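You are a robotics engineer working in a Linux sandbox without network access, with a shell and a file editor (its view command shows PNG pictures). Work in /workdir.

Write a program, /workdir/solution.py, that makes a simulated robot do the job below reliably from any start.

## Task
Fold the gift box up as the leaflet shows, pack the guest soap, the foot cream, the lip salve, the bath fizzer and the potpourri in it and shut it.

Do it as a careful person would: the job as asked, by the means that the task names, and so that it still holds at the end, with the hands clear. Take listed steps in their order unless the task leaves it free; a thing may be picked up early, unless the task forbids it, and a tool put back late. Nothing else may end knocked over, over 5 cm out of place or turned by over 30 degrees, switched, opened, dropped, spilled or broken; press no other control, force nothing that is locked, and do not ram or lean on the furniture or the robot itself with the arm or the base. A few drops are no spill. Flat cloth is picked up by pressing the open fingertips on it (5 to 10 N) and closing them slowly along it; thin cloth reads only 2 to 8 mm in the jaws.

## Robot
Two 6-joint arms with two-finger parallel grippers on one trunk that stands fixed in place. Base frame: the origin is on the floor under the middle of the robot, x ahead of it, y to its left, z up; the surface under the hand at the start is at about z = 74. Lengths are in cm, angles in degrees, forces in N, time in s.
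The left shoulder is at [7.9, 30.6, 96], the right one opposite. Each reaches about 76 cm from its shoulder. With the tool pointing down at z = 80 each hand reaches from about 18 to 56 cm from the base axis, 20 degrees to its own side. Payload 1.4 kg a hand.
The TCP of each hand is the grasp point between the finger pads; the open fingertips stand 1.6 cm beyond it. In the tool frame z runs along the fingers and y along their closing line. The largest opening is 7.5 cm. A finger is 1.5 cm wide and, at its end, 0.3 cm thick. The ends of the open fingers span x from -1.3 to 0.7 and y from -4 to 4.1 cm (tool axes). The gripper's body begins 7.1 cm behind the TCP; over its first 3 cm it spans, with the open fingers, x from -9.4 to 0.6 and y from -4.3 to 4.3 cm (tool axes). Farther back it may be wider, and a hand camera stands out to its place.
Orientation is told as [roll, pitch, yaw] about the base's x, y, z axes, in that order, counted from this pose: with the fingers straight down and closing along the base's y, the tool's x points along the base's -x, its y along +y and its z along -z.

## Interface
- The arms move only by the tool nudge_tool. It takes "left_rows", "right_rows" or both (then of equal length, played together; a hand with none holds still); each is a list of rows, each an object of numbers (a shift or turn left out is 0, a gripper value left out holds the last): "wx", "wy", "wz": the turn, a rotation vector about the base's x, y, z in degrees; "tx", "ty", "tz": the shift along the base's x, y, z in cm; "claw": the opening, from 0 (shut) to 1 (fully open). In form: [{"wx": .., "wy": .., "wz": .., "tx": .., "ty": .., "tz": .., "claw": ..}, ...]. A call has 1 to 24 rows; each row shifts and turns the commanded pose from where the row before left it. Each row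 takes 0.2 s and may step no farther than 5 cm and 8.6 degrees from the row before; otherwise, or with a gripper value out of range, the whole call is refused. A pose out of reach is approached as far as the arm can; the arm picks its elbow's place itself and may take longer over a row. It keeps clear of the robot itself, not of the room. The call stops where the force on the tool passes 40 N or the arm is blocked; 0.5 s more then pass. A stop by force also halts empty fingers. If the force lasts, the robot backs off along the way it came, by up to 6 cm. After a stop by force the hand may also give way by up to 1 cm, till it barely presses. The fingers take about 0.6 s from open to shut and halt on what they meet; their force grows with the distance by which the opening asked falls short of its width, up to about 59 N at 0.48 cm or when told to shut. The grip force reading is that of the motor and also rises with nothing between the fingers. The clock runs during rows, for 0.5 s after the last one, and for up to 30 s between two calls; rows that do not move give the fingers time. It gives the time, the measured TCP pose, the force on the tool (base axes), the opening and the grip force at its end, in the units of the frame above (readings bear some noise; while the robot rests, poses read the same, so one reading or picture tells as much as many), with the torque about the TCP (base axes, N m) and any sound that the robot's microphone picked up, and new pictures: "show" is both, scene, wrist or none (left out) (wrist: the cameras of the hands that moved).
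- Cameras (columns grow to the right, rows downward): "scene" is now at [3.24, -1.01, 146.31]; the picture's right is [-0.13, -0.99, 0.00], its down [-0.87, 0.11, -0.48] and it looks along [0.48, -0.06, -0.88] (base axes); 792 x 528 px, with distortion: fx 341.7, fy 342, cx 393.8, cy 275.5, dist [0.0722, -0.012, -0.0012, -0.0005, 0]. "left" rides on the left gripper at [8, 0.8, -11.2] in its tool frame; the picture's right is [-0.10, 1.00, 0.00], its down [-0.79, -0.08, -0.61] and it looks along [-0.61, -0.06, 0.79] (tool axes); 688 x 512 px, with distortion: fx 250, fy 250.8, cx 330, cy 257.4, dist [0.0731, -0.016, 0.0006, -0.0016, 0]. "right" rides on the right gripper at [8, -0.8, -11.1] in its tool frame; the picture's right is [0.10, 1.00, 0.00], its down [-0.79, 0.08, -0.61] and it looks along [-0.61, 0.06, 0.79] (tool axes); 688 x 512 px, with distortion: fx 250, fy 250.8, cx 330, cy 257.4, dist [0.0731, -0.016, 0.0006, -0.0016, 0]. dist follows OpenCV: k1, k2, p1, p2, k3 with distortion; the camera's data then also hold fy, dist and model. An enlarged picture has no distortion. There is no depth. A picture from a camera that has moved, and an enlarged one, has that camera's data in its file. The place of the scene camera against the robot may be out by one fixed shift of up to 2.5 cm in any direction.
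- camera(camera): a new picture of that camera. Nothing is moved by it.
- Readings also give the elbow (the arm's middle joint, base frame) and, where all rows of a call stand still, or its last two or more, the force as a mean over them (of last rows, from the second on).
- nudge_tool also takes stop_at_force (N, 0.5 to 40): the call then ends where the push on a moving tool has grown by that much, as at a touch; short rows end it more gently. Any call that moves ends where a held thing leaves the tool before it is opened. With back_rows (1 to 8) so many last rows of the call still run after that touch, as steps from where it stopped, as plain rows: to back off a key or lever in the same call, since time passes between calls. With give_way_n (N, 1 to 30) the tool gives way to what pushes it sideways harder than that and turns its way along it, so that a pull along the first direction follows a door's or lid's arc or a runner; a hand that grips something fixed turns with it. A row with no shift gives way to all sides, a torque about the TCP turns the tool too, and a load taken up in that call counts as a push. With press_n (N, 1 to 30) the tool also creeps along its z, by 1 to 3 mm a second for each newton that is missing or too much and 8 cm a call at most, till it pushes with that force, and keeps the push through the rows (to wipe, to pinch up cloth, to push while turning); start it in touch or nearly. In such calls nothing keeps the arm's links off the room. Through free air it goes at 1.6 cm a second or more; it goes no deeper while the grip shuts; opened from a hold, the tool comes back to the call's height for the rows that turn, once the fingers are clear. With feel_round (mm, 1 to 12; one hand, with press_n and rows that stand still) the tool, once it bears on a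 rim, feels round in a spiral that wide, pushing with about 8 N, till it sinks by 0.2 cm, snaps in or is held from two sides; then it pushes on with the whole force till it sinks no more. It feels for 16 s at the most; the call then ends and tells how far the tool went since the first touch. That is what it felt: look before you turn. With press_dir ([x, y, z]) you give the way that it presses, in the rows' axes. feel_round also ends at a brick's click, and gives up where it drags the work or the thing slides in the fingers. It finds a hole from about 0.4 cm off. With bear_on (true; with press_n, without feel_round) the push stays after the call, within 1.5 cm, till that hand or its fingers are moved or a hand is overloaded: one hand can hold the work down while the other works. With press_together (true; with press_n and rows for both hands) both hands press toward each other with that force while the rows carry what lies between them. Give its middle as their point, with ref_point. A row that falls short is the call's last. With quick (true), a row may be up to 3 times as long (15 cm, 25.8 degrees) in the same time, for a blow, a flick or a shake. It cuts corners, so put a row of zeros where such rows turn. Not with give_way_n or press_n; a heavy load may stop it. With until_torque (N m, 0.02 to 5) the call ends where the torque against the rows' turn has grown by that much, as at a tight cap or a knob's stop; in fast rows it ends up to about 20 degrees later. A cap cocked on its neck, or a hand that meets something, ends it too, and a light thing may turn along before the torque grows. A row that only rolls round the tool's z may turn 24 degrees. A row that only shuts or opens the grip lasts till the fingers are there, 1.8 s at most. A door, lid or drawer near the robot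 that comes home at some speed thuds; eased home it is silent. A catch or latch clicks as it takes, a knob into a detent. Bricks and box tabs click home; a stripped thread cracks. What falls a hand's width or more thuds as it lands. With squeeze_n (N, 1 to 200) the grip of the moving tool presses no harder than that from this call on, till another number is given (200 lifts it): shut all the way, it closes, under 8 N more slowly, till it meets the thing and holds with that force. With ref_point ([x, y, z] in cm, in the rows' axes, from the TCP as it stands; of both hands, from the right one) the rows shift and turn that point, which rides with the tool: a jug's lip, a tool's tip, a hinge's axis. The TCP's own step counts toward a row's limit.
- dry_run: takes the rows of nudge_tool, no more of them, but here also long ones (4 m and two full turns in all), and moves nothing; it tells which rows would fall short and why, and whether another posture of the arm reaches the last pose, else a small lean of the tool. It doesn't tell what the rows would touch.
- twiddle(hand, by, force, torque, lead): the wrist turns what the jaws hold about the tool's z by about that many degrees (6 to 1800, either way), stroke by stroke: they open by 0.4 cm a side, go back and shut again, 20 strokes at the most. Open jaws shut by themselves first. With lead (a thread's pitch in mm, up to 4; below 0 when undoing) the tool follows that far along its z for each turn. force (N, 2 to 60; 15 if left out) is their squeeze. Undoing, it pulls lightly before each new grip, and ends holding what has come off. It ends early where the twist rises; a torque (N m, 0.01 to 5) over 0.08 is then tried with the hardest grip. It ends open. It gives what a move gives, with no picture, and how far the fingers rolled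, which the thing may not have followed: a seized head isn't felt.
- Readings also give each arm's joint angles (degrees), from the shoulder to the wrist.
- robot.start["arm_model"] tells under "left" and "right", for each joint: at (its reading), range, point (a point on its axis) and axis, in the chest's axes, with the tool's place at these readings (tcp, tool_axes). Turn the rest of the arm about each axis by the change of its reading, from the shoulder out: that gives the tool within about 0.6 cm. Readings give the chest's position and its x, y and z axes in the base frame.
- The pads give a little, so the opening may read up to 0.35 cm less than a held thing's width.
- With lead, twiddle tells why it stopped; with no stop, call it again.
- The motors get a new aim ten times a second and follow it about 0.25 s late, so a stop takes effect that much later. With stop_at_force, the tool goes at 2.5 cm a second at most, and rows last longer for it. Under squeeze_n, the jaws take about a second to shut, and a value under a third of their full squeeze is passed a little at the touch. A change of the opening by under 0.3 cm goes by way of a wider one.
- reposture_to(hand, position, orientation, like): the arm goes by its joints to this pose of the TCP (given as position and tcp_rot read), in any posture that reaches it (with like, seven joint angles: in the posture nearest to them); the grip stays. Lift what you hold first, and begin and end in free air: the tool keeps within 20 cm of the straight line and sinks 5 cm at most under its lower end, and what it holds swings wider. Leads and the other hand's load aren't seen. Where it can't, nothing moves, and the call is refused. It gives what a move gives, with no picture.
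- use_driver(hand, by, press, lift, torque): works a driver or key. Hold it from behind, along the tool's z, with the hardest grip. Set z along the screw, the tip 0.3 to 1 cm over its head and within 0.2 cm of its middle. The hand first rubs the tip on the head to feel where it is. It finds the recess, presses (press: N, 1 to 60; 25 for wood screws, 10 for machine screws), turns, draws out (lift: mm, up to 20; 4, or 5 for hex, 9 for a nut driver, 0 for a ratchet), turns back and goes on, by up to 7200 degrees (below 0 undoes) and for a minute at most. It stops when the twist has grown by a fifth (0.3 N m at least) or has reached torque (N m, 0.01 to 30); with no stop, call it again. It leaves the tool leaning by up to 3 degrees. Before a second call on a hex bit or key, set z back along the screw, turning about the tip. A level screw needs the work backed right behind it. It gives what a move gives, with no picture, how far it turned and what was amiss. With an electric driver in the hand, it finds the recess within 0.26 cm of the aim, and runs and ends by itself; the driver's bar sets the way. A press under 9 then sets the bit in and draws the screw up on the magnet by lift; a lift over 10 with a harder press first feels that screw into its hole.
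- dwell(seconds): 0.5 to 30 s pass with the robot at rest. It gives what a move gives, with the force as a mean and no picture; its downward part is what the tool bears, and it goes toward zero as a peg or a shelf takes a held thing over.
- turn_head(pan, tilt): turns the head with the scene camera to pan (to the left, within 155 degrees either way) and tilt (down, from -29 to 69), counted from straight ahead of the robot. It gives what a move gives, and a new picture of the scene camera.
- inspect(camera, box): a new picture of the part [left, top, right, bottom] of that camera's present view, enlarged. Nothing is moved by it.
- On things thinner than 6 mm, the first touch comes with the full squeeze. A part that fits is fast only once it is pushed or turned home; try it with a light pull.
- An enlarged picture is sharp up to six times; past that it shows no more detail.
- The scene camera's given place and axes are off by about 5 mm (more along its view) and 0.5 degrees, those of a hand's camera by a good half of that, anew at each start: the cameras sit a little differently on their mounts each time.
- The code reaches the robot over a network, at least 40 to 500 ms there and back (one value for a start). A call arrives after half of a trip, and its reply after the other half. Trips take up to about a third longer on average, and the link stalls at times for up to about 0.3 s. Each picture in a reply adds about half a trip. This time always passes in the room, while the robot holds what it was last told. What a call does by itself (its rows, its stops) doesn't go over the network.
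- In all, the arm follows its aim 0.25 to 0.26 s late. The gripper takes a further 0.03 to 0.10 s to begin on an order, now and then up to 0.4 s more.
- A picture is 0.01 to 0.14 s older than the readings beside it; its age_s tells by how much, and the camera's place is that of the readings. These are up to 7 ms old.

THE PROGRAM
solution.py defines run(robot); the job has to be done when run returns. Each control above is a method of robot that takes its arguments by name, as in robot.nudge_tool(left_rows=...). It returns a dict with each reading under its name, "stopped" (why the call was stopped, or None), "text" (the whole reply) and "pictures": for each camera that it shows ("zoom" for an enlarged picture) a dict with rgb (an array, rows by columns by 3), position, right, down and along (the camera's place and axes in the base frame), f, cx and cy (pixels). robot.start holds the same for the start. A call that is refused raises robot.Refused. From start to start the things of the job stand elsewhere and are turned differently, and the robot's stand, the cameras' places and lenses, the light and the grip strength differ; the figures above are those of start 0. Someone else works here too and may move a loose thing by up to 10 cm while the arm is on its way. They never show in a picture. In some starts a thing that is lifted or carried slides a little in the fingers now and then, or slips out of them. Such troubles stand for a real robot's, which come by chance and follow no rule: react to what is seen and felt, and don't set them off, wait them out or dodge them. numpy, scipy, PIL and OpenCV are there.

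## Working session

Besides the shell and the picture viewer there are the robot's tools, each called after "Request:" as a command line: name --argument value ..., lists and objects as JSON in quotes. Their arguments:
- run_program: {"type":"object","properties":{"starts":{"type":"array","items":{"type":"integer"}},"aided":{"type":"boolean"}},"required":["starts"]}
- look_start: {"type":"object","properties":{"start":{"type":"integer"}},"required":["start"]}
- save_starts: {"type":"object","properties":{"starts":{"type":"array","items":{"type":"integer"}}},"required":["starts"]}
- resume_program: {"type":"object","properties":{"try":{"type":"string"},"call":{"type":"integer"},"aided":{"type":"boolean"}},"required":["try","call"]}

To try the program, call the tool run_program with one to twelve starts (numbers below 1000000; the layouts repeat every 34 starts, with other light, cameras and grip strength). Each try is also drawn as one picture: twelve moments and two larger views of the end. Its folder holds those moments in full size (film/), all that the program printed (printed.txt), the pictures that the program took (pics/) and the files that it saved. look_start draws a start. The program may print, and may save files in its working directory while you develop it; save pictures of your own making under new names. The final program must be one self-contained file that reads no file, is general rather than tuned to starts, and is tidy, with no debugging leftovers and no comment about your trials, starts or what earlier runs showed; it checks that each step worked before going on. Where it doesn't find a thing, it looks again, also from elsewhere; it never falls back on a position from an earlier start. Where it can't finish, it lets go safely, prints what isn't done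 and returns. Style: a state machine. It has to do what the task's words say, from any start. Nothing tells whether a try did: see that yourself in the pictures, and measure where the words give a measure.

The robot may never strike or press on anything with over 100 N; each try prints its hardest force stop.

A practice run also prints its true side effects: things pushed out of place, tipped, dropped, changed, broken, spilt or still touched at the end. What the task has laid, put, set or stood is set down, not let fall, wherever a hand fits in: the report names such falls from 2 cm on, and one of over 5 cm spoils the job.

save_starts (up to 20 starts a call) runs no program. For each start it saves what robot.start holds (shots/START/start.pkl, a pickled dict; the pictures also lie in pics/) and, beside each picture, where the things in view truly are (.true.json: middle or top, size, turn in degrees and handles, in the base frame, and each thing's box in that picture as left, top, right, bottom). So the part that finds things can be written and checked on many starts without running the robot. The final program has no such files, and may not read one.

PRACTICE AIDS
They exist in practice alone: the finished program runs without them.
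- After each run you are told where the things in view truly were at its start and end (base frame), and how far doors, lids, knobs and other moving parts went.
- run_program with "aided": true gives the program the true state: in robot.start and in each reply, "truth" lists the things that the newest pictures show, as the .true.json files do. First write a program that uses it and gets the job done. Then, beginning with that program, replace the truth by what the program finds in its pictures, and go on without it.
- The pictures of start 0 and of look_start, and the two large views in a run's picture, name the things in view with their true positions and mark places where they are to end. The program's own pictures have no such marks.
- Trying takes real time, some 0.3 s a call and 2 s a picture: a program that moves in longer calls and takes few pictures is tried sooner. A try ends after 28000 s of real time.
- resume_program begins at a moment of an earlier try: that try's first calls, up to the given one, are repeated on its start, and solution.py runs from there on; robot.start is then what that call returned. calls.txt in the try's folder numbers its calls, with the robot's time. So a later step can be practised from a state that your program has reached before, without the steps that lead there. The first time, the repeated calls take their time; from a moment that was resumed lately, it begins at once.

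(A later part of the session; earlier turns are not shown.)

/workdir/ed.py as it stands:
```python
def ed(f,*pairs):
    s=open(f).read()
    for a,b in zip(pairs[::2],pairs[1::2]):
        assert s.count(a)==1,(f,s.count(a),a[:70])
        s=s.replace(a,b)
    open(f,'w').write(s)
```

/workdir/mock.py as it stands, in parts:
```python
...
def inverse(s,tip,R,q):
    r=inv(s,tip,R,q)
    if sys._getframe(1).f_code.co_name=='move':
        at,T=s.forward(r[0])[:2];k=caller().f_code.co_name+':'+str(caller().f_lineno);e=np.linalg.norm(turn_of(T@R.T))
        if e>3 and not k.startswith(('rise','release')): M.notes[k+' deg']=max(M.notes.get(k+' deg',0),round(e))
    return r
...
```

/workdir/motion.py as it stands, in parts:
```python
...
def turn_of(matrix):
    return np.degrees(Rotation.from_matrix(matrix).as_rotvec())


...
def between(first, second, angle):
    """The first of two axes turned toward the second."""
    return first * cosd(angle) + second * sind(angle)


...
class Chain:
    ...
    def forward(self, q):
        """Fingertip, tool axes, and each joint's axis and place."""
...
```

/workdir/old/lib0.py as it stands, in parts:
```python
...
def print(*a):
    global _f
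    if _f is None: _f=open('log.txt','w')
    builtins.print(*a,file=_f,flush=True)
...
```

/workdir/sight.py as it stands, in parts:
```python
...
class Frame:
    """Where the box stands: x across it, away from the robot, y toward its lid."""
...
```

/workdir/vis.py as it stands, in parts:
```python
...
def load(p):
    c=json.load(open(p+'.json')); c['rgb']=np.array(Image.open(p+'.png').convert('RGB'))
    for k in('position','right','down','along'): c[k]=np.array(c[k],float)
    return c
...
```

Request:
run_program --starts '[0,1,3,6,7,8]' --aided true

```text
start 0: the program ran to its end; ended at 1244 s after 690 calls; force stops 0; side effects: none; picture: runs/058_start0/film.png
truly, at the start (base frame, cm): gift box middle [42.8, -14.4, 74.1], turned -22.0 degrees; guest soap middle [36.8, -38.8, 75.0], turned -4.0 degrees; gift box inside top [42.8, -14.3, 74.3], turned -22.0 degrees; foot cream middle [54.9, -48.8, 75.0], turned -142.0 degrees; lip salve middle [57.5, -39.0, 74.8], turned -171.0 degrees; bath fizzer middle [49.0, 37.0, 75.0], turned 44.0 degrees; potpourri middle [28.2, 11.4, 75.0], turned 17.0 degrees; gift box inner wall middle [36.2, -30.6, 74.1], turned to 0.0 degrees (shut 90.0, open 0.0); gift box wall top middle [37.3, -28.0, 74.1], turned to -0.0 degrees (shut 90.0, open 0.0); gift box front wall middle [38.4, -25.3, 74.1], turned to -0.0 degrees (shut 90.0, open 0.0); gift box left front ear middle [28.0, -21.1, 74.1], turned to -0.0 degrees (shut 90.0, open 0.0); gift box right front ear middle [48.7, -29.5, 74.1], turned to -0.0 degrees (shut 90.0, open 0.0); gift box left side middle [32.4, -10.2, 74.1], turned to 0.0 degrees (shut 90.0, open 0.0); gift box right side middle [53.2, -18.6, 74.1], turned to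 0.0 degrees (shut 90.0, open 0.0); gift box left lid wing middle [42.0, 11.0, 74.1], turned to 0.0 degrees (shut 90.0, open 0.0); gift box back wall middle [47.1, -3.5, 74.1], turned to -0.0 degrees (shut 90.0, open 0.0)
truly, at the end (base frame, cm): gift box middle [42.5, -17.2, 74.1], turned 22.0 degrees; guest soap middle [47.7, -18.6, 75.3], turned 112.0 degrees; gift box inside top [42.4, -17.1, 74.3], turned 22.0 degrees; foot cream middle [40.5, -22.9, 75.3], turned -162.0 degrees; lip salve middle [41.0, -17.3, 75.1], turned -90.0 degrees; bath fizzer middle [36.2, -14.5, 75.3], turned -25.0 degrees; potpourri middle [44.3, -11.0, 75.3], turned -160.0 degrees; gift box lid middle [37.4, -4.4, 86.4], turned to 35.9 degrees (shut 90.0, open 0.0); gift box lid flap middle [37.5, -4.6, 96.6], turned to 47.0 degrees (shut 90.0, open 0.0); gift box left lid wing middle [30.4, -9.3, 87.0], turned to 86.6 degrees (shut 90.0, open 0.0); gift box right lid wing middle [46.2, -2.9, 87.0], turned to 75.7 degrees (shut 90.0, open 0.0); gift box left back ear middle [33.8, -11.2, 76.8], turned to 89.6 degrees (shut 90.0, open 0.0); gift box left side middle [34.4, -20.4, 76.7], turned to 88.8 degrees (shut 90.0, open 0.0); gift box back wall middle [38.5, -7.1, 76.0], turned to 46.5 degrees (shut 90.0, open 0.0); gift box right back ear middle [44.7, -6.9, 76.8], turned to 89.8 degrees (shut 90.0, open 0.0); gift box wall top middle [45.8, -25.5, 79.3], turned to 81.8 degrees (shut 90.0, open 0.0)
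truly, parts that move: gift box inner wall turns from 90 (shut) to 0 (open) degrees: 0 at the start, 0 to 107.8 on the way, 97.3 at the end; gift box wall top turns from 90 (shut) to 0 (open) degrees: -0 at the start, -0 to 97.5 on the way, 81.8 at the end; gift box front wall turns from 90 (shut) to 0 (open) degrees: -0 at the start, -0.1 to 90.6 on the way, 89.5 at the end; gift box left front ear turns from 90 (shut) to 0 (open) degrees: -0 at the start, -29.8 to 154.7 on the way, 89.6 at the end; gift box right front ear turns from 90 (shut) to 0 (open) degrees: -0 at the start, -17.1 to 147.8 on the way, 89.6 at the end; gift box left side turns from 90 (shut) to 0 (open) degrees: 0 at the start, 0 to 147.3 on the way, 88.8 at the end; gift box right side turns from 90 (shut) to 0 (open) degrees: 0 at the start, 0 to 142.4 on the way, 88.8 at the end; gift box left lid wing turns from 90 (shut) to 0 (open) degrees: 0 at the start, 0 to 147.1 on the way, 86.6 at the end
clear: the potpourri is not in the jaws
shut: an arm falls short

start 1: the program ran to its end; ended at 809 s after 405 calls; force stops 0; side effects: none; picture: runs/058_start1/film.png
truly, at the start (base frame, cm): gift box middle [37.3, 1.4, 74.1], turned 5.0 degrees; guest soap middle [28.0, -28.6, 75.0], turned 35.0 degrees; gift box inside top [37.3, 1.6, 74.3], turned 5.0 degrees; foot cream middle [46.4, -26.6, 75.0], turned -51.0 degrees; lip salve middle [44.1, -41.9, 74.8], turned 8.0 degrees; bath fizzer middle [41.1, 45.9, 75.0], turned -169.0 degrees; potpourri middle [58.6, 37.3, 75.0], turned 101.0 degrees; gift box lid flap middle [34.3, 35.0, 74.1], turned to 0.0 degrees (shut 90.0, open 0.0); gift box lid middle [35.3, 24.3, 74.1], turned to 0.0 degrees (shut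 90.0, open 0.0); gift box right lid wing middle [45.4, 25.5, 74.1], turned to 0.0 degrees (shut 90.0, open 0.0); gift box left lid wing middle [25.1, 23.7, 74.1], turned to 0.0 degrees (shut 90.0, open 0.0); gift box inner wall middle [38.8, -15.9, 74.1], turned to 0.0 degrees (shut 90.0, open 0.0); gift box back wall middle [36.2, 13.1, 74.1], turned to -0.0 degrees (shut 90.0, open 0.0); gift box left front ear middle [27.1, -11.2, 74.1], turned to -0.0 degrees (shut 90.0, open 0.0); gift box wall top middle [38.5, -13.1, 74.1], turned to -0.0 degrees (shut 90.0, open 0.0); gift box right back ear middle [47.4, 14.1, 74.1], turned to 0.0 degrees (shut 90.0, open 0.0)
truly, at the end (base frame, cm): gift box middle [39.3, -11.4, 74.2], turned 10.0 degrees; guest soap middle [29.3, -36.5, 75.0], turned -15.0 degrees; gift box inside top [39.2, -11.2, 74.3], turned 10.0 degrees; foot cream middle [50.6, -36.8, 75.0], turned -30.0 degrees; lip salve middle [44.1, -41.9, 74.8], turned 8.0 degrees; bath fizzer middle [30.4, -25.9, 75.0], turned 103.0 degrees; potpourri middle [39.2, -24.0, 75.0], turned 10.0 degrees; gift box left front ear middle [35.1, -21.1, 76.8], turned to 89.6 degrees (shut 90.0, open 0.0); gift box lid flap middle [33.4, 21.8, 74.2], turned to 1.0 degrees (shut 90.0, open 0.0); gift box wall top middle [40.8, -20.1, 79.3], turned to 80.8 degrees (shut 90.0, open 0.0); gift box front wall middle [40.9, -20.4, 76.7], turned to 89.5 degrees (shut 90.0, open 0.0); gift box inner wall middle [40.7, -19.7, 76.8], turned to 98.3 degrees (shut 90.0, open 0.0); gift box left side middle [30.7, -12.9, 76.7], turned to 88.9 degrees (shut 90.0, open 0.0); gift box left lid wing middle [25.2, 9.8, 74.2], turned to 1.0 degrees (shut 90.0, open 0.0)
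truly, parts that move: gift box lid flap turns from 90 (shut) to 0 (open) degrees: 0 at the start, 0 to 1.1 on the way, 1 at the end; gift box lid turns from 90 (shut) to 0 (open) degrees: 0 at the start, -2.3 to 5.2 on the way, 0.6 at the end; gift box right lid wing turns from 90 (shut) to 0 (open) degrees: 0 at the start, 0 to 2.7 on the way, 1 at the end; gift box left lid wing turns from 90 (shut) to 0 (open) degrees: 0 at the start, 0 to 1.4 on the way, 1 at the end; gift box inner wall turns from 90 (shut) to 0 (open) degrees: 0 at the start, 0 to 108.6 on the way, 98.3 at the end; gift box back wall turns from 90 (shut) to 0 (open) degrees: -0 at the start, -1.8 to 7.7 on the way, 0 at the end; gift box left front ear turns from 90 (shut) to 0 (open) degrees: -0 at the start, -31.2 to 154.9 on the way, 89.6 at the end; gift box wall top turns from 90 (shut) to 0 (open) degrees: -0 at the start, -0 to 97.3 on the way, 80.8 at the end
lid: an arm falls short
lid: an arm falls short
lid: an arm falls short

start 3: the program ran to its end; ended at 1042 s after 580 calls; force stops 0; side effects: none; picture: runs/058_start3/film.png
truly, at the start (base frame, cm): gift box middle [43.6, -15.7, 74.1], turned -17.0 degrees; guest soap middle [35.7, -46.4, 75.0], turned -35.0 degrees; gift box inside top [43.6, -15.5, 74.3], turned -17.0 degrees; foot cream middle [49.3, -47.5, 75.0], turned 84.0 degrees; lip salve middle [73.8, -29.7, 74.8], turned -96.0 degrees; bath fizzer middle [40.7, 25.8, 75.0], turned 86.0 degrees; potpourri middle [53.4, 29.1, 75.0], turned 90.0 degrees; gift box left back ear middle [36.4, -1.2, 74.1], turned to 0.0 degrees (shut 90.0, open 0.0); gift box left lid wing middle [40.8, 9.6, 74.1], turned to 0.0 degrees (shut 90.0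, open 0.0); gift box left side middle [32.9, -12.3, 74.1], turned to 0.0 degrees (shut 90.0, open 0.0); gift box left front ear middle [29.3, -23.5, 74.1], turned to -0.0 degrees (shut 90.0, open 0.0); gift box front wall middle [40.0, -26.9, 74.1], turned to -0.0 degrees (shut 90.0, open 0.0); gift box wall top middle [39.2, -29.6, 74.1], turned to -0.0 degrees (shut 90.0, open 0.0); gift box inner wall middle [38.3, -32.3, 74.1], turned to 0.0 degrees (shut 90.0, open 0.0); gift box back wall middle [47.1, -4.5, 74.1], turned to -0.0 degrees (shut 90.0, open 0.0); gift box lid middle [50.4, 6.2, 74.1], turned to 0.0 degrees (shut 90.0, open 0.0)
truly, at the end (base frame, cm): gift box middle [37.5, 0.2, 74.1], turned 1.0 degrees; guest soap middle [42.1, -3.5, 75.3], turned 91.0 degrees; foot cream middle [33.8, -5.0, 75.3], turned 180.0 degrees; lip salve middle [36.4, -0.4, 75.1], turned -52.0 degrees; bath fizzer middle [32.7, 4.1, 75.3], turned 39.0 degrees; potpourri middle [41.5, 3.9, 75.3], turned -1.0 degrees; gift box left front ear middle [31.9, -8.7, 76.7], turned to 89.6 degrees (shut 90.0, open 0.0); gift box wall top middle [37.6, -8.7, 79.3], turned to 80.7 degrees (shut 90.0, open 0.0); gift box left back ear middle [31.6, 9.0, 76.7], turned to 89.5 degrees (shut 90.0, open 0.0)
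truly, parts that move: gift box left back ear turns from 90 (shut) to 0 (open) degrees: 0 at the start, -34 to 156.1 on the way, 89.5 at the end; gift box left lid wing turns from 90 (shut) to 0 (open) degrees: 0 at the start, 0 to 147.3 on the way, 88 at the end; gift box left side turns from 90 (shut) to 0 (open) degrees: 0 at the start, 0 to 148.3 on the way, 89.7 at the end; gift box left front ear turns from 90 (shut) to 0 (open) degrees: -0 at the start, -34.1 to 156.1 on the way, 89.6 at the end; gift box front wall turns from 90 (shut) to 0 (open) degrees: -0 at the start, -0.2 to 90.6 on the way, 89.5 at the end; gift box wall top turns from 90 (shut) to 0 (open) degrees: -0 at the start, -0 to 97.2 on the way, 80.7 at the end; gift box inner wall turns from 90 (shut) to 0 (open) degrees: 0 at the start, 0 to 107.7 on the way, 98.4 at the end; gift box back wall turns from 90 (shut) to 0 (open) degrees: -0 at the start, -2.4 to 90.5 on the way, 87.6 at the end
clear: the potpourri is not in the jaws

start 6: the program ran to its end; ended at 1251 s after 708 calls; force stops 0; side effects: none; picture: runs/058_start6/film.png
truly, at the start (base frame, cm): gift box middle [50.7, -0.3, 74.1], turned 16.0 degrees; guest soap middle [69.4, -25.2, 75.0], turned -111.0 degrees; gift box inside top [50.7, -0.2, 74.3], turned 16.0 degrees; foot cream middle [36.6, -19.4, 75.0], turned -83.0 degrees; lip salve middle [43.1, -41.4, 74.8], turned 164.0 degrees; bath fizzer middle [55.8, 43.6, 75.0], turned -50.0 degrees; potpourri middle [40.7, 42.0, 75.0], turned 59.0 degrees; gift box left front ear middle [43.3, -14.8, 74.1], turned to -0.0 degrees (shut 90.0, open 0.0); gift box left side middle [39.9, -3.5, 74.1], turned to 0.0 degrees (shut 90.0,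 open 0.0); gift box front wall middle [54.0, -11.6, 74.1], turned to -0.0 degrees (shut 90.0, open 0.0); gift box wall top middle [54.8, -14.4, 74.1], turned to -0.0 degrees (shut 90.0, open 0.0); gift box inner wall middle [55.6, -17.1, 74.1], turned to 0.0 degrees (shut 90.0, open 0.0); gift box lid flap middle [41.2, 32.0, 74.1], turned to 0.0 degrees (shut 90.0, open 0.0); gift box left back ear middle [36.7, 7.7, 74.1], turned to 0.0 degrees (shut 90.0, open 0.0); gift box right front ear middle [64.8, -8.4, 74.1], turned to -0.0 degrees (shut 90.0, open 0.0); gift box back wall middle [47.4, 10.9, 74.1], turned to -0.0 degrees (shut 90.0, open 0.0)
truly, at the end (base frame, cm): gift box middle [44.9, -36.9, 74.1], turned 12.0 degrees; guest soap middle [49.0, -39.4, 75.3], turned -79.0 degrees; gift box inside top [44.9, -36.8, 74.3], turned 12.0 degrees; foot cream middle [42.4, -42.9, 75.3], turned -171.0 degrees; lip salve middle [43.4, -37.2, 75.1], turned -173.0 degrees; bath fizzer middle [39.5, -33.6, 75.3], turned -113.0 degrees; potpourri middle [47.5, -32.5, 75.3], turned 11.0 degrees; gift box left lid wing middle [33.9, -25.7, 86.2], turned to 83.5 degrees (shut 90.0, open 0.0); gift box left side middle [36.4, -38.8, 76.7], turned to 88.8 degrees (shut 90.0, open 0.0); gift box lid flap middle [41.6, -21.3, 95.8], turned to 37.5 degrees (shut 90.0, open 0.0); gift box left back ear middle [37.4, -29.5, 76.8], turned to 90.4 degrees (shut 90.0, open 0.0); gift box wall top middle [46.7, -45.6, 79.3], turned to 81.8 degrees (shut 90.0, open 0.0); gift box lid middle [41.8, -22.1, 85.5], turned to 44.5 degrees (shut 90.0, open 0.0); gift box inner wall middle [46.7, -45.2, 76.8], turned to 97.3 degrees (shut 90.0, open 0.0); gift box front wall middle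 [46.8, -45.9, 76.7], turned to 89.5 degrees (shut 90.0, open 0.0); gift box back wall middle [42.6, -25.9, 75.6], turned to 33.8 degrees (shut 90.0, open 0.0)
truly, parts that move: gift box left front ear turns from 90 (shut) to 0 (open) degrees: -0 at the start, -29 to 154.4 on the way, 89.6 at the end; gift box left side turns from 90 (shut) to 0 (open) degrees: 0 at the start, 0 to 147.1 on the way, 88.8 at the end; gift box front wall turns from 90 (shut) to 0 (open) degrees: -0 at the start, -0.2 to 90.5 on the way, 89.5 at the end; gift box wall top turns from 90 (shut) to 0 (open) degrees: -0 at the start, -0 to 96.8 on the way, 81.8 at the end; gift box inner wall turns from 90 (shut) to 0 (open) degrees: 0 at the start, 0 to 108.5 on the way, 97.3 at the end; gift box lid flap turns from 90 (shut) to 0 (open) degrees: 0 at the start, -23.6 to 98.2 on the way, 37.5 at the end; gift box left back ear turns from 90 (shut) to 0 (open) degrees: 0 at the start, -28.9 to 155.8 on the way, 90.4 at the end; gift box right front ear turns from 90 (shut) to 0 (open) degrees: -0 at the start, -21.7 to 150.6 on the way, 89.6 at the end
shut: an arm falls short

start 7: the program ran to its end; ended at 1137 s after 614 calls; force stops 0; side effects: none; picture: runs/058_start7/film.png
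truly, at the start (base frame, cm): gift box middle [36.7, 12.2, 74.1], turned -160.0 degrees; guest soap middle [29.0, -30.3, 75.0], turned 86.0 degrees; gift box inside top [36.8, 12.0, 74.3], turned -160.0 degrees; foot cream middle [38.2, -39.5, 75.0], turned 28.0 degrees; lip salve middle [60.8, -30.4, 74.8], turned 6.0 degrees; bath fizzer middle [37.7, 38.4, 75.0], turned 51.0 degrees; potpourri middle [51.9, 36.1, 75.0], turned -179.0 degrees; gift box right side middle [26.2, 8.3, 74.1], turned to 0.0 degrees (shut 90.0, open 0.0); gift box right front ear middle [22.2, 19.4, 74.1], turned to -0.0 degrees (shut 90.0, open 0.0); gift box front wall middle [32.7, 23.2, 74.1], turned to -0.0 degrees (shut 90.0, open 0.0); gift box wall top middle [31.8, 25.9, 74.1], turned to -0.0 degrees (shut 90.0, open 0.0); gift box right back ear middle [30.2, -2.6, 74.1], turned to 0.0 degrees (shut 90.0, open 0.0); gift box back wall middle [40.7, 1.1, 74.1], turned to -0.0 degrees (shut 90.0, open 0.0); gift box inner wall middle [30.8, 28.6, 74.1], turned to 0.0 degrees (shut 90.0, open 0.0); gift box left side middle [47.3, 16.0, 74.1], turned to 0.0 degrees (shut 90.0, open 0.0); gift box left front ear middle [43.3, 27.0, 74.1], turned to -0.0 degrees (shut 90.0, open 0.0)
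truly, at the end (base frame, cm): gift box middle [36.4, 0.5, 74.1], turned 178.0 degrees; guest soap middle [41.0, 4.6, 75.3], turned 89.0 degrees; gift box inside top [36.4, 0.3, 74.3], turned 178.0 degrees; foot cream middle [33.3, 5.8, 75.3], turned -178.0 degrees; lip salve middle [35.1, 1.1, 75.1], turned 39.0 degrees; bath fizzer middle [31.2, -3.5, 75.3], turned 21.0 degrees; potpourri middle [39.7, -4.2, 75.3], turned 178.0 degrees; gift box right front ear middle [31.0, 9.5, 76.7], turned to 89.6 degrees (shut 90.0, open 0.0); gift box wall top middle [36.7, 9.3, 79.3], turned to 81.4 degrees (shut 90.0, open 0.0); gift box right back ear middle [30.3, -8.2, 76.7], turned to 89.5 degrees (shut 90.0, open 0.0)
truly, parts that move: gift box right side turns from 90 (shut) to 0 (open) degrees: 0 at the start, 0 to 148.9 on the way, 89.7 at the end; gift box right front ear turns from 90 (shut) to 0 (open) degrees: -0 at the start, -36.3 to 154.6 on the way, 89.6 at the end; gift box front wall turns from 90 (shut) to 0 (open) degrees: -0 at the start, -0.1 to 90.5 on the way, 89.5 at the end; gift box wall top turns from 90 (shut) to 0 (open) degrees: -0 at the start, -0 to 97.5 on the way, 81.4 at the end; gift box right back ear turns from 90 (shut) to 0 (open) degrees: 0 at the start, -36.2 to 153.2 on the way, 89.5 at the end; gift box back wall turns from 90 (shut) to 0 (open) degrees: -0 at the start, -2.5 to 90.5 on the way, 87.6 at the end; gift box inner wall turns from 90 (shut) to 0 (open) degrees: 0 at the start, 0 to 108.8 on the way, 97.7 at the end; gift box left side turns from 90 (shut) to 0 (open) degrees: 0 at the start, 0 to 144.5 on the way, 88.7 at the end
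hand_over: the lip salve is not in the jaws
wings: an arm falls short

start 8: the program ran to its end; ended at 1391 s after 717 calls; force stops 0; side effects: none; picture: runs/058_start8/film.png
truly, at the start (base frame, cm): gift box middle [36.1, -15.5, 74.1], turned 2.0 degrees; guest soap middle [32.0, -46.9, 75.0], turned -132.0 degrees; gift box inside top [36.0, -15.3, 74.3], turned 2.0 degrees; foot cream middle [48.2, -41.7, 75.0], turned -42.0 degrees; lip salve middle [67.4, -35.0, 74.8], turned -157.0 degrees; bath fizzer middle [53.7, 27.3, 75.0], turned 59.0 degrees; potpourri middle [37.6, 29.6, 75.0], turned -145.0 degrees; gift box inner wall middle [36.5, -32.9, 74.1], turned to 0.0 degrees (shut 90.0, open 0.0); gift box wall top middle [36.5, -30.1, 74.1], turned to -0.0 degrees (shut 90.0, open 0.0); gift box front wall middle [36.4, -27.2, 74.1], turned to -0.0 degrees (shut 90.0, open 0.0); gift box left front ear middle [25.2, -27.5, 74.1], turned to -0.0 degrees (shut 90.0, open 0.0); gift box right front ear middle [47.6, -26.9, 74.1], turned to -0.0 degrees (shut 90.0, open 0.0); gift box left side middle [24.8, -15.8, 74.1], turned to -0.0 degrees (shut 90.0, open 0.0); gift box lid flap middle [35.1, 18.2, 74.1], turned to 0.0 degrees (shut 90.0, open 0.0); gift box right side middle [47.3, -15.2, 74.1], turned to 0.0 degrees (shut 90.0, open 0.0); gift box back wall middle [35.7, -3.8, 74.1], turned to -0.0 degrees (shut 90.0, open 0.0)
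truly, at the end (base frame, cm): gift box middle [52.7, -37.6, 74.1], turned 36.0 degrees; guest soap middle [57.3, -37.6, 75.3], turned -55.0 degrees; gift box inside top [52.6, -37.4, 74.3], turned 36.0 degrees; foot cream middle [52.7, -43.7, 75.3], turned 34.0 degrees; lip salve middle [50.7, -37.3, 75.1], turned -138.0 degrees; bath fizzer middle [44.9, -35.6, 75.3], turned 18.0 degrees; potpourri middle [52.7, -31.1, 75.3], turned -145.0 degrees; gift box left lid wing middle [38.9, -32.7, 87.1], turned to 86.4 degrees (shut 90.0, open 0.0); gift box lid flap middle [44.8, -26.6, 96.1], turned to 68.4 degrees (shut 90.0, open 0.0); gift box lid middle [44.5, -26.2, 86.5], turned to 33.2 degrees (shut 90.0, open 0.0); gift box left back ear middle [42.7, -33.8, 76.8], turned to 88.1 degrees (shut 90.0, open 0.0); gift box left side middle [45.6, -42.7, 76.7], turned to 88.8 degrees (shut 90.0, open 0.0); gift box back wall middle [46.3, -28.7, 76.0], turned to 47.7 degrees (shut 90.0, open 0.0); gift box right lid wing middle [52.7, -22.6, 87.1], turned to 73.2 degrees (shut 90.0, open 0.0); gift box wall top middle [57.9, -44.8, 79.3], turned to 81.1 degrees (shut 90.0, open 0.0); gift box inner wall middle [57.6, -44.4, 76.8], turned to 98.0 degrees (shut 90.0, open 0.0)
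truly, parts that move: gift box inner wall turns from 90 (shut) to 0 (open) degrees: 0 at the start, 0 to 108.2 on the way, 98 at the end; gift box wall top turns from 90 (shut) to 0 (open) degrees: -0 at the start, -0 to 96.9 on the way, 81.1 at the end; gift box front wall turns from 90 (shut) to 0 (open) degrees: -0 at the start, -0.1 to 90.6 on the way, 89.5 at the end; gift box left front ear turns from 90 (shut) to 0 (open) degrees: -0 at the start, -29 to 153.5 on the way, 89.6 at the end; gift box right front ear turns from 90 (shut) to 0 (open) degrees: -0 at the start, -15.2 to 155.3 on the way, 89.9 at the end; gift box left side turns from 90 (shut) to 0 (open) degrees: -0 at the start, -0 to 147.1 on the way, 88.8 at the end; gift box lid flap turns from 90 (shut) to 0 (open) degrees: 0 at the start, -22.8 to 96.9 on the way, 68.4 at the end; gift box right side turns from 90 (shut) to 0 (open) degrees: 0 at the start, 0 to 141.9 on the way, 88.7 at the end
clear: the bath fizzer is not in the jaws
shut: an arm falls short
```

```bash
cd /workdir; for s in 3 0; do echo == $s; sed -n '/=== shut/,$p' runs/058_start$s/log.txt | sed -E 's/ (ourri|izzer|salve|soap|cream)\[[^]]*\][-0-9t]*//g' | cut -c1-250 | head -22; done
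```

```text
== 3
=== shut call 553 t 992
[555] LOOK [37.8 0.4 1.5] err [0.1 -0.9 -0.5] share 0.93
MEAS bw:35/36 lid:31/31
[556] shut_lid:263 l[-0.4 32.1 11.6] e[-0.4 0.1 -0.3] F[0 -1 1] w7.45 r[0.4 -13.3 7.8] e[0.4 -0.1 -0.1] F[-1 -1 3] w0.00
[557] shut_lid:264 l[-0. 20. 5.7] e[-0. 0. -0.2] F[2 2 0] w7.45 r[-0.1 -10. 2.7] e[-0.1 -0.1 -0.2] F[-2 0 4] w0.00
[559] shut_lid:265 l[-0.6 7.8 6.4] e[-0.6 -0.2 -0.2] F[0 2 3] w7.45 r[-0. -9.4 3.] e[-0. 0.5 0.1] F[-1 0 1] w0.00 box[37.6 1.1 2.] bw=88 lid=46
[561] shut_lid:267 l[-0.5 7. 5.5] e[-0.5 -0.1 -0.5] F[0 1 -1] w7.45 Fbe=90 bw=90 lid=64
[563] shut_lid:268
[564] shut_lid:269 l[-0.5 7.2 5.5] e[-0.5 0.1 -0.5] F[1 0 0] w7.45 r[-0.2 -13.1 6.8] e[-0.2 -0.1 -0.2] F[-6 -4 0] w0.00
[566] shut_lid:270 l[-0.3 6.8 6.4] e[-0.3 -0.3 0.4] F[0 7 1] w7.45 r[-0.3 -7.4 5.8] e[-0.3 -0.8 0.1] F[4 -8 3] w0.00 box[37.6 1.2 1.] Nbe=89 bw=84 lid=66 flap=96
[568] shut_lid:272 l[-0.4 6.5 6.8] e[-0.4 0.2 2.] r[-3 2 0] F[-4 18 23] w7.40 bw=90 flap=103
[570] shut_lid:273 l[-0.5 5.5 4.4] e[-0.5 -0.8 -0.3] F[0 -1 5] w7.47 r[0. -6.4 10.8] e[0. 0.1 -0.1] F[4 1 1] w0.00 box[37.3 -0.1 0.] bw=87 lid=91 flap=88
[572] shut_lid:274 r[-1.6 -7.6 4.9] e[-1.6 -1. -0.5] r[-2 3 0] F[-1 -3 12] w0.00 box[37.3 0. 0.] lid=95 flap=85
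[574] shut_lid:275
[575] shut_lid:276 l[-0.1 10.5 15.1] e[-0.1 -0.1 -0.3] F[-1 0 -2] w7.45
[577] shut_lid:277 r[-0. -6.5 13.9] e[-0. 0.1 -0.1] F[2 0 -3] w0.00 box[37.5 0.2 1.]
=== shut call 578 t 1038
[580] LOOK [37.7 -0.7 0.5] err [0.2 -0.9 -0.5] share 0.83
MEAS bw:86/88? lid:92/94?
=== END done call 580 t 1042 Ns=90 Fs=89 Nfe=90 Ffe=90 Nbe=90 Fbe=89 fw=90 top=81 in=98 bw=88 lid=94 Nw=88 Fw=82 flap=85
== 0
=== shut call 553 t 989
[555] LOOK [36.9 1.1 0.7] err [-0.6 -0.8 0.7] share 0.89
MEAS bw:31/33 lid:34/31
[556] shut_lid:263 l[-0.4 32.2 11.7] e[-0.4 0.2 -0.1] F[-5 -3 1] w7.51 r[-0.3 -13.2 7.8] e[-0.3 -0.1 -0.1] F[2 -1 1] w0.00
[557] shut_lid:264 l[-0.2 20.2 5.9] e[-0.2 0.2 0.] F[-1 1 2] w7.51 r[-0.4 -10.1 2.6] e[-0.4 -0.2 -0.3] F[-3 -1 2] w0.00
[559] shut_lid:265 l[-0.7 7.9 6.7] e[-0.7 -0.1 0.1] F[-2 5 4] w7.48 r[-0.2 -9.6 2.8] e[-0.2 0.4 -0.1] F[-5 -2 2] w0.00 box[37.5 1.5 1.] bw=83 lid=47
[561] shut_lid:267 l[-0. 7.4 7.1] e[-0. 0.3 1.1] F[-2 9 5] w7.51 box[38. 0.5 0.] bw=85
[563] shut_lid:268 bw=87 lid=44
[564] shut_lid:269 l[-0.1 6.7 7.1] e[-0.1 -0.4 1.1] F[-2 2 5] w7.51 r[-0.1 -13.1 6.8] e[-0.1 -0.1 -0.2] F[-6 -3 0] w0.00 box[38. 0. 0.]
[566] shut_lid:270 l[-0.1 5.9 8.] e[-0.1 -1.2 2.] r[-5 -2 -2] F[-1 8 4] w7.48 r[0.8 -4.5 6.4] e[0.8 2. 0.8] r[5 -1 0] F[2 -3 2] w0.00 box[38.6 -1.4 6.] bw=90 lid=25
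[568] shut_lid:272 l[-2.4 6. 3.1] e[-2.4 -0.3 -1.7] r[0 3 -2] F[-4 4 1] w7.51 box[39.5 -8.4 11.] bw=54 lid=38 Fw=76 flap=58
[570] shut_lid:273 l[-2.4 7.2 2.7] e[-2.4 0.9 -2.1] r[3 4 -1] F[-2 0 0] w7.51 r[0.1 -6.5 11.1] e[0.1 0.1 0.1] F[3 1 2] w0.00 bw=51
[572] shut_lid:274 r[-2.3 -8.5 2.8] e[-2.3 -1.9 -2.6] r[-5 5 -1] F[0 0 2] w0.00
[574] shut_lid:275
[575] shut_lid:276 l[-0.5 10.8 15.1] e[-0.5 0.1 -0.3] F[-4 0 -3] w7.51 bw=47 lid=36
[577] shut_lid:277 r[-0.1 -6.4 13.8] e[-0.1 0.2 -0.2] F[-5 -2 -3] w0.00
=== shut call 578 t 1035
[580] LOOK [37.7 -2.2 11.3] err [-1.8 6.2 0.3] share 0.44
MEAS bw:72/47? lid:24/36?
[581] shut_lid:263 l[-0.4 32.2 11.8] e[-0.4 0.2 -0.1] F[0 0 2] w7.51 r[-0.3 -13.3 7.8] e[-0.3 -0.1 -0.2] F[0 -1 4] w0.00
[582] shut_lid:264 l[-0.2 20.2 5.8] e[-0.2 0.2 -0.1] F[0 1 2] w7.51 r[0.1 -10. 3.3] e[0.1 -0.1 0.4] F[0 -1 2] w0.00
[584] shut_lid:265 l[-0.4 7.4 7.] e[-0.4 -0.6 0.4] F[-2 3 3] w7.51 r[-0.3 -9.2 3.3] e[-0.3 0.8 0.4] F[-3 0 1] w0.00 bw=53 lid=39
```

```bash
cd /workdir && for s in 6 8 7; do echo == $s; sed -n '/=== shut/,$p' runs/058_start$s/log.txt | sed -E 's/ (ourri|izzer|salve|soap|cream)\[[^]]*\][-0-9t]*//g; s/ w[0-9.]+//g' | cut -c1-230 | sed -n '3p;6,16p'; done
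```

```text
== 6
MEAS bw:26/26 lid:40/40
[571] shut_lid:265 l[0.7 9. 6.9] e[0.7 1. 0.3] F[0 9 5] r[0.3 -10.5 2.6] e[0.3 -0.6 -0.3] F[0 -5 2] box[41.9 -1.5 -1.] bw=64 lid=57
[573] shut_lid:267 l[2.2 8.4 7.4] e[2.2 1.3 1.4] r[-1 -3 2] F[0 13 8] box[42.8 -2.6 -5.] bw=65
[575] shut_lid:268 bw=68 lid=54
[576] shut_lid:269 l[1.2 7.4 6.6] e[1.2 0.3 0.6] F[0 2 4] r[0.1 -13.1 7.1] e[0.1 -0.1 0.1] F[-7 -4 0] box[42.1 -4.4 -3.]
[578] shut_lid:270 l[0.1 5.8 7.] e[0.1 -1.3 1.] F[-3 3 1] r[0.4 -3.4 6.6] e[0.4 3.2 1.] r[7 -1 2] F[2 0 2] box[41.8 -7.6 1.] bw=52 lid=57 Fw=76
[580] shut_lid:272 l[-1.8 6.1 2.6] e[-1.8 -0.2 -2.1] r[0 3 -1] F[-4 2 2] box[42.1 -11.1 6.] bw=36 lid=53 flap=38
[582] shut_lid:273 l[-2. 7.3 2.4] e[-2. 1.1 -2.4] r[3 4 0] F[-3 1 1] r[0.1 -6.9 10.9] e[0.1 -0.3 -0.1] F[4 2 2] lid=49
[584] shut_lid:274 r[-2.2 -8.3 3.1] e[-2.2 -1.7 -2.3] r[-4 5 0] F[2 0 2]
[586] shut_lid:275
[587] shut_lid:276 l[-0. 10.7 15.3] e[-0. 0. -0.1] F[-4 0 -4] bw=32 lid=44
[589] shut_lid:277 r[-0.1 -6.7 13.9] e[-0.1 -0.1 -0.1] F[-1 -1 -3]
== 8
MEAS bw:37/37 lid:31/31
[557] shut_lid:265 l[-0.3 7.9 6.9] e[-0.3 -0.1 0.3] F[1 5 2] r[0.1 -9.4 2.9] e[0.1 0.5 -0.] F[-1 -3 1] bw=87 lid=44
[559] shut_lid:267 l[0.6 7.5 7.4] e[0.6 0.4 1.4] F[-2 12 6] box[38.1 0.7 -4.]
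[561] shut_lid:268 Fbe=91 bw=91 lid=41
[562] shut_lid:269 l[0.5 6.6 7.4] e[0.5 -0.5 1.4] F[0 1 6] r[0.1 -12.8 7.1] e[0.1 0.2 0.1] F[-4 -4 0] box[37.7 -0.3 -4.]
[564] shut_lid:270 l[0.3 5.8 8.3] e[0.3 -1.3 2.3] r[-5 -1 -2] F[-2 7 4] r[1.1 -4.1 6.5] e[1.1 2.5 0.8] r[6 -1 0] F[3 -2 1] box[38.5 -2.3 5.] lid=22
[566] shut_lid:272 l[-1.6 5.6 3.4] e[-1.6 -0.7 -1.4] r[0 3 -1] F[-2 3 2] box[39. -8.5 9.] bw=57 lid=38 Fw=76 flap=54
[568] shut_lid:273 l[-1.8 7. 2.9] e[-1.8 0.7 -1.8] r[3 4 0] F[-1 0 0] r[0.1 -6.5 11.] e[0.1 0. 0.] F[1 1 0] bw=55
[570] shut_lid:274 r[-2.4 -8.4 2.8] e[-2.4 -1.8 -2.6] r[-5 5 0] F[-2 -2 1]
[572] shut_lid:275
[573] shut_lid:276 l[-0.2 10.4 15.5] e[-0.2 -0.3 0.1] F[-4 0 -3] bw=48 lid=33
[575] shut_lid:277 r[0.1 -6.3 13.9] e[0.1 0.2 -0.1] F[-2 0 -2]
== 7
MEAS bw:32/35 lid:34/29
[593] shut_lid:265 l[-0.4 -9.7 2.9] e[-0.4 0.3 -0.] F[-1 0 2] r[-0.5 7.8 6.5] e[-0.5 -0.2 -0.1] F[-3 4 2] box[36.6 -0.3 -3.] Fbe=89 bw=88 lid=46
[595] shut_lid:267 r[-0.4 7. 5.7] e[-0.4 -0.1 -0.3] F[0 3 -1] bw=90 lid=63
[597] shut_lid:268
[598] shut_lid:269 l[-0. -13.4 7.] e[-0. -0.4 0.] F[-6 -4 -1] r[-0.4 7.1 5.6] e[-0.4 -0. -0.4] F[0 0 0]
[600] shut_lid:270 l[-0.5 -7.3 5.7] e[-0.5 -0.8 0.] F[1 -8 4] r[-0.1 6.7 6.5] e[-0.1 -0.4 0.5] F[-2 7 1] box[36.6 -0.5 -2.] bw=84 lid=66 flap=97
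[602] shut_lid:272 r[-0.2 6.4 6.6] e[-0.2 0.1 1.8] F[-4 18 22] box[36.6 -0.4 -2.] bw=89 flap=100
[604] shut_lid:273 l[0. -6.9 10.8] e[0. -0.3 -0.2] F[3 2 0] r[-0.4 5.6 4.8] e[-0.4 -0.7 0.] F[1 0 6] box[36.4 0.6 -2.] bw=87 lid=89 flap=90
[606] shut_lid:274 l[-1.2 -7.7 5.] e[-1.2 -1.1 -0.4] r[2 -3 0] F[0 -2 11] lid=95 flap=85
[608] shut_lid:275 box[36.4 0.5 -2.]
[609] shut_lid:276 r[-0.1 10.6 15.4] e[-0.1 -0.1 0.] F[-1 0 -3]
[611] shut_lid:277 l[-0. -6.8 13.8] e[-0. -0.2 -0.1] F[0 0 -4]
```

```bash
cd /workdir && cat > sec.sh <<'E'
# sec.sh RUN_startN from_state to_state regex cols
sed -n "/=== $2/,/=== $3/p" /workdir/runs/$1/log.txt | grep -E "${4:-.}" | sed -E 's/ F\[[^]]*\]//g' | cut -c1-${5:-170}
E
for s in 0 6; do echo == $s; sh sec.sh 058_start$s lid pack 'crease_lid:21[024]|turn_wing:23[12]|release|MEAS|turn_flap:249|PRINT|GAP'; done; for s in 3 7 8; do echo == $s;  sh sec.sh 058_start$s lid pack 'turn_wing:231|MEAS|PRINT|GAP|!!' 220; done
```

```text
== 0
MEAS bw:-1/0? lid:1/-0? Nw:4/1? Fw:6/1? flap:-2/0?
[394] crease_lid:210
[397] crease_lid:212
[399] release:120 l[-0.1 17.9 27.1] e[-0.4 0.2 0.] w5.02 bw=43
MEAS bw:38/43? lid:33/27? Nw:3/1? Fw:3/1? flap:1/1?
MEAS bw:42/43? lid:28/27? Nw:0/1? Fw:1/1? flap:3/1?
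[410] turn_wing:231 l[5.3 15.1 16.] e[-0.3 0.8 -0.2] r[4 0 15] MISS[22 21 95 59 81 -116] w0.22 box[37.3 1.8 1.]t1 bw=38 lid=39 Fw=134 flap=-16
[412] turn_wing:232
[415] release:120 l[8. 16.7 27.2] e[-0.3 -0.2 -0.2] r[-1 -6 1] MISS[14 30 56 86 73 -74] w1.51 Fw=79
MEAS bw:47/46? lid:22/25? Nw:2/1? Fw:80/79? flap:0/-5?
[425] turn_wing:231 l[-7. 16.4 15.6] e[-1.5 0.4 -0.3] r[1 2 -4] w0.22 box[36.9 2.2 4.] lid=24 Nw=147 flap=-18
[427] turn_wing:232
[430] release:120 l[-8.8 18.6 27.2] e[-0.5 0.1 0.] w1.51
MEAS bw:43/42? lid:22/23? Nw:86/87? Fw:79/79? flap:-3/-7?
MEAS bw:43/42? lid:22/23? Nw:87/87? Fw:79/79? flap:-3/-7?
[439] turn_flap:249 l[-0.1 19.5 20.8] e[-0.1 0.2 -0.2] w0.22 bw=33 flap=48
[440] release:120 l[-1.9 17. 26.6] e[-0.4 0.1 0.3] w3.00
MEAS bw:32/33? lid:34/34? Nw:86/87? Fw:80/79? flap:117/48?
[444] release:120 r[-6.4 -9.1 10.2] e[0.2 -0.1 0.1] w3.97 in=99
== 6
MEAS bw:0/0? lid:0/-0? Nw:1/0? Fw:3/1? flap:-1/0?
[387] crease_lid:210
[390] crease_lid:212
[392] release:120 l[0.4 17.9 27.] e[0.1 0.1 -0.1] w4.96
MEAS bw:34/34? lid:42/44? Nw:0/0? Fw:1/1? flap:2/0?
MEAS bw:34/34? lid:42/44? Nw:0/0? Fw:1/1? flap:2/0?
[403] turn_wing:231 l[5.8 13.7 15.5] e[0.1 0.1 -0.3] r[2 0 11] MISS[23 31 80 65 84 -116] w0.20 box[41.8 1.2 2.] bw=28 lid=54 Fw=137 flap=-19
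[405] turn_wing:232
[408] release:120 l[8.1 15. 26.4] e[-0.2 0.2 -0.8] r[-3 -8 0] MISS[17 38 43 86 78 -70] w1.52 Fw=81
MEAS bw:39/34? lid:35/44? Nw:-1/0? Fw:84/81? flap:1/-8?
[418] turn_wing:231 l[-6.4 15.7 15.3] e[-0.9 0.3 -0.2] r[0 2 -4] w0.20 box[41.5 1.5 3.] lid=38 Nw=148 flap=-24
[420] turn_wing:232 box[41.5 1.5 4.]
[423] release:120 l[-8.3 17. 26.9] e[0. 0.2 -0.2] w1.52
MEAS bw:38/33? lid:30/38? Nw:86/88? Fw:81/81? flap:-2/-11?
MEAS bw:35/33? lid:34/38? Nw:86/88? Fw:80/81? flap:-6/-11?
[432] turn_flap:249 l[0.2 18.8 20.5] e[0.2 0.2 -0.3] w0.20 bw=27 lid=43 flap=50
[433] release:120 l[-1.5 16. 25.4] e[0. 0.3 -0.5] MISS[32 27 67 86 120 27] w3.00
MEAS bw:26/27? lid:43/43? Nw:86/88? Fw:81/81? flap:52/49?
[437] release:120 r[-6.5 -8.9 10.] e[0.1 -0.3 -0.1] w3.96
== 3
MEAS bw:-1/0? lid:1/-0? Nw:-3/0? Fw:6/1? flap:0/0?
MEAS bw:47/45? lid:25/29? Nw:-4/0? Fw:-2/1? flap:1/1?
MEAS bw:46/45? lid:26/29? Nw:-3/0? Fw:-1/1? flap:1/1?
[390] turn_wing:231 l[5.2 13.9 16.3] e[-0.4 0.3 -0.2] r[3 0 10] MISS[23 20 95 60 81 -116] w0.20 box[36.9 1.8 2.] bw=38 lid=41 Fw=138 flap=-19
MEAS bw:48/45? lid:24/31? Nw:1/0? Fw:82/82? flap:-2/-8?
[405] turn_wing:231 l[-6.5 15.5 15.7] e[-1. 0.3 -0.3] r[1 1 -4] w0.23 box[36.6 1.9 3.] bw=43 Nw=147 flap=-23
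MEAS bw:43/42? lid:25/27? Nw:87/87? Fw:81/82? flap:-8/-11?
MEAS bw:43/42? lid:25/27? Nw:87/87? Fw:81/82? flap:-8/-11?
MEAS bw:34/36? lid:34/34? Nw:87/87? Fw:78/82? flap:50/48?
== 7
MEAS bw:0/-0? lid:0/0? Nw:-3/1? Fw:6/1? flap:-1/0?
MEAS bw:45/44? lid:30/30? Nw:-2/1? Fw:0/1? flap:-1/2?
MEAS bw:45/44? lid:30/30? Nw:-2/1? Fw:0/1? flap:-1/2?
[407] turn_wing:228 r[13.7 18.7 26.6] e[2.5 -0.3 -0.1] r[2 10 -2] MISS[5 38 44 86 73 9] w5.96 !!['row 1 (row 1: joint 4 at its end (1 is at the shoulder); short by 0.8 cm and 3.0 degrees)']
PRINT wings: an arm falls short
[409] release:120 r[13.8 18.7 26.9] e[1. -1.5 -4.5] MISS[3 36 37 86 72 9] w7.46 !!['row 5 (row 5: joint 4 at its end (1 is at the shoulder); short by 1.3 cm and 0.0 degrees)']
MEAS bw:44/44? lid:30/30? Nw:-2/1? Fw:0/1? flap:-2/1?
[430] turn_wing:231 r[6.3 14.6 16.2] e[0.7 1.3 -0.2] r[-3 4 -16] MISS[25 14 101 53 81 -116] w0.32 box[36.7 -0.9 -1.]t2 bw=52 lid=20 Fw=130 flap=-9
MEAS bw:48/58? lid:20/14? Nw:-3/1? Fw:78/77? flap:-3/-1?
[444] turn_wing:231 r[4.5 15.5 16.] e[-0.9 0.8 -0.3] r[-6 3 -20] MISS[23 7 111 46 80 -116] w0.23 box[36. -1.3 -4.]t2 bw=36 lid=38 Fw=140 flap=-15
MEAS bw:45/46? lid:22/19? Nw:0/1? Fw:81/83? flap:-5/-4?
[460] turn_wing:231 r[-6.5 16.7 15.3] e[-1. 0.2 -0.3] r[-1 0 4] w0.22 box[35.9 -1.5 -4.] bw=41 Nw=148 flap=-24
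MEAS bw:42/42? lid:21/23? Nw:87/87? Fw:83/83? flap:-9/-11?
MEAS bw:42/42? lid:21/23? Nw:87/87? Fw:83/83? flap:-9/-11?
MEAS bw:35/35? lid:31/30? Nw:87/87? Fw:81/83? flap:118/48?
== 8
MEAS bw:0/0? lid:0/-0? Nw:0/1? Fw:2/1? flap:0/0?
MEAS bw:43/45? lid:29/27? Nw:-1/1? Fw:1/1? flap:-1/1?
MEAS bw:43/45? lid:29/27? Nw:-3/1? Fw:0/1? flap:-2/1?
[388] turn_wing:231 l[5.3 14. 16.4] e[-0.3 0.2 0.1] r[3 0 11] MISS[23 20 96 59 82 -116] w0.23 box[37. 1.5 1.] bw=37 lid=42 Fw=138 flap=-16
MEAS bw:43/42? lid:29/34? Nw:-2/1? Fw:82/82? flap:-6/-5?
[403] turn_wing:231 l[-6.5 15.6 15.7] e[-1.1 0.1 0.] r[1 1 -5] w0.23 box[36.8 1.7 2.] lid=27 Nw=146 flap=-23
MEAS bw:44/42? lid:24/26? Nw:86/87? Fw:81/82? flap:-9/-10?
MEAS bw:44/42? lid:24/26? Nw:86/87? Fw:81/82? flap:-9/-10?
MEAS bw:39/38? lid:30/32? Nw:85/87? Fw:81/82? flap:51/48?
```

```bash
cd /workdir && cat > t.py <<'E'
from job import *
import pickle
st=pickle.load(open('shots/1/start.pkl','rb'));a=Arm(st,'left')
def miss(box,sign,angle,lean,lift,dist=12.5,back=44,lid=29):
    out=sign*X;back+=lift;up,inw=between(Y,UP,back+lid),between(Y,UP,back+lid+90);w=between(out,inw,angle)
    p=8.2*out+9.17*Y+5.08*between(Y,UP,back)+dist*up+3*w
    tip,R=box.aim(p,-between(up,w,lean),-w).values[:2]
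    q=a.chain.inverse(tip,R,np.array([20,20,95,60,85,-100 if sign>0 and angle>60 or sign<0 and angle<100 else 0.]))[0];T=a.chain.forward(q)[1]
    return round(np.linalg.norm(turn_of(T@R.T))),np.round(q[[2,3,5]]).astype(int).tolist()
for x,y,yaw,lean,lift in((37,1,0,0,5),(37,1,0,25,5),(37,1,0,25,-15),(37,1,0,40,-15),(37,1,0,25,20),(37,1,0,0,20),(37,-6,0,0,5),(37,1,15,0,5),(35,1,15,0,5),(35,1,20,0,5),(42,1,20,0,5)):
    b=Frame(x,y,yaw,1);print(x,y,yaw,lean,lift,'far top',miss(b,1,155,lean,lift),'far start',miss(b,1,0,0,0,24),'near start',miss(b,-1,20,lean,0))
E
python3 t.py; sh sec.sh 058_start1 lid END '!!|PRINT|LOOK|take_front|grip|carry' 260 | head -12
```

```text
37 1 0 0 5 far top (14, [99, 57, -116]) far start (9, [45, 86, 7]) near start (8, [138, 51, -116])
37 1 0 25 5 far top (5, [117, 36, -116]) far start (9, [45, 86, 7]) near start (0, [149, 40, -105])
37 1 0 25 -15 far top (13, [136, 15, -116]) far start (9, [45, 86, 7]) near start (0, [149, 40, -105])
37 1 0 40 -15 far top (7, [144, 1, -116]) far start (9, [45, 86, 7]) near start (0, [153, 34, -91])
37 1 0 25 20 far top (0, [101, 50, -113]) far start (9, [45, 86, 7]) near start (0, [149, 40, -105])
37 1 0 0 20 far top (4, [80, 72, -116]) far start (9, [45, 86, 7]) near start (8, [138, 51, -116])
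37 -6 0 0 5 far top (6, [90, 59, -116]) far start (9, [39, 86, 16]) near start (0, [130, 48, -113])
37 1 15 0 5 far top (0, [109, 54, -115]) far start (0, [63, 85, 17]) near start (0, [140, 48, -94])
35 1 15 0 5 far top (0, [114, 53, -113]) far start (0, [71, 82, 17]) near start (0, [141, 49, -89])
35 1 20 0 5 far top (0, [117, 52, -106]) far start (0, [79, 79, 21]) near start (0, [140, 47, -78])
42 1 20 0 5 far top (0, [101, 55, -112]) far start (1, [54, 86, 21]) near start (0, [133, 45, -93])
[351] LOOK [35.4 1. 1.1] err [0.5 0.3 0.1] share 0.92
[352] take_front:179 r[-1.8 -9. 9.1] e[0.2 -0.2 0.1] w5.04
[353] grip:107 r[-1.9 -9. 2.3] e[0.1 -0.2 -0.] w0.86 box[34.9 0.2 1.]
[354] carry:102 r[-0.6 -8.9 2.3] e[-0. -0.1 0.] w0.86 box[36.2 0.5 1.]
[357] LOOK [36.7 0.9 1.] err [0.4 0.4 -0.] share 0.80
[362] scoop_flap:191 l[1.9 30.2 4.2] e[-0.2 -0.3 0.1] w7.48 r[-2. -8.9 2.1] e[-0.1 -0.2 -0.2] w0.86 box[36.5 0.3 0.]t1 bw=8 lid=5 !!["row 6 (row 6: the arm would meet the robot's body; short by 0.6 cm and 1.0 degrees)"]
PRINT lid: an arm falls short
[367] release:120 r[-3.1 -9.7 1.] e[1.4 -0.8 -5.5] r[-2 3 0] w2.86 box[36.5 0.3 0.] in=99 !!["row 5 (row 5: the arm would meet the robot's body; short by 1.9 cm and 0.0 degrees)"]
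[373] LOOK [39.1 -12.2 8.3] err [0.4 0.5 0.3] share 0.91
[374] take_front:179 r[-1.9 -9. 9.5] e[0.1 -0.1 0.5] w4.96 Fbe=88
[375] grip:107 r[-1.7 -9. 2.9] e[0.3 -0.2 0.6] w0.86 box[38.9 -13.1 8.]t1 ourri[38.1 -25.1 75.]7 izzer[30.4 -25.9 75.]103
[376] carry:102 r[-3.1 4.7 2.8] e[0.4 -0.2 0.5] w0.86 box[36.9 0.2 -1.]
```

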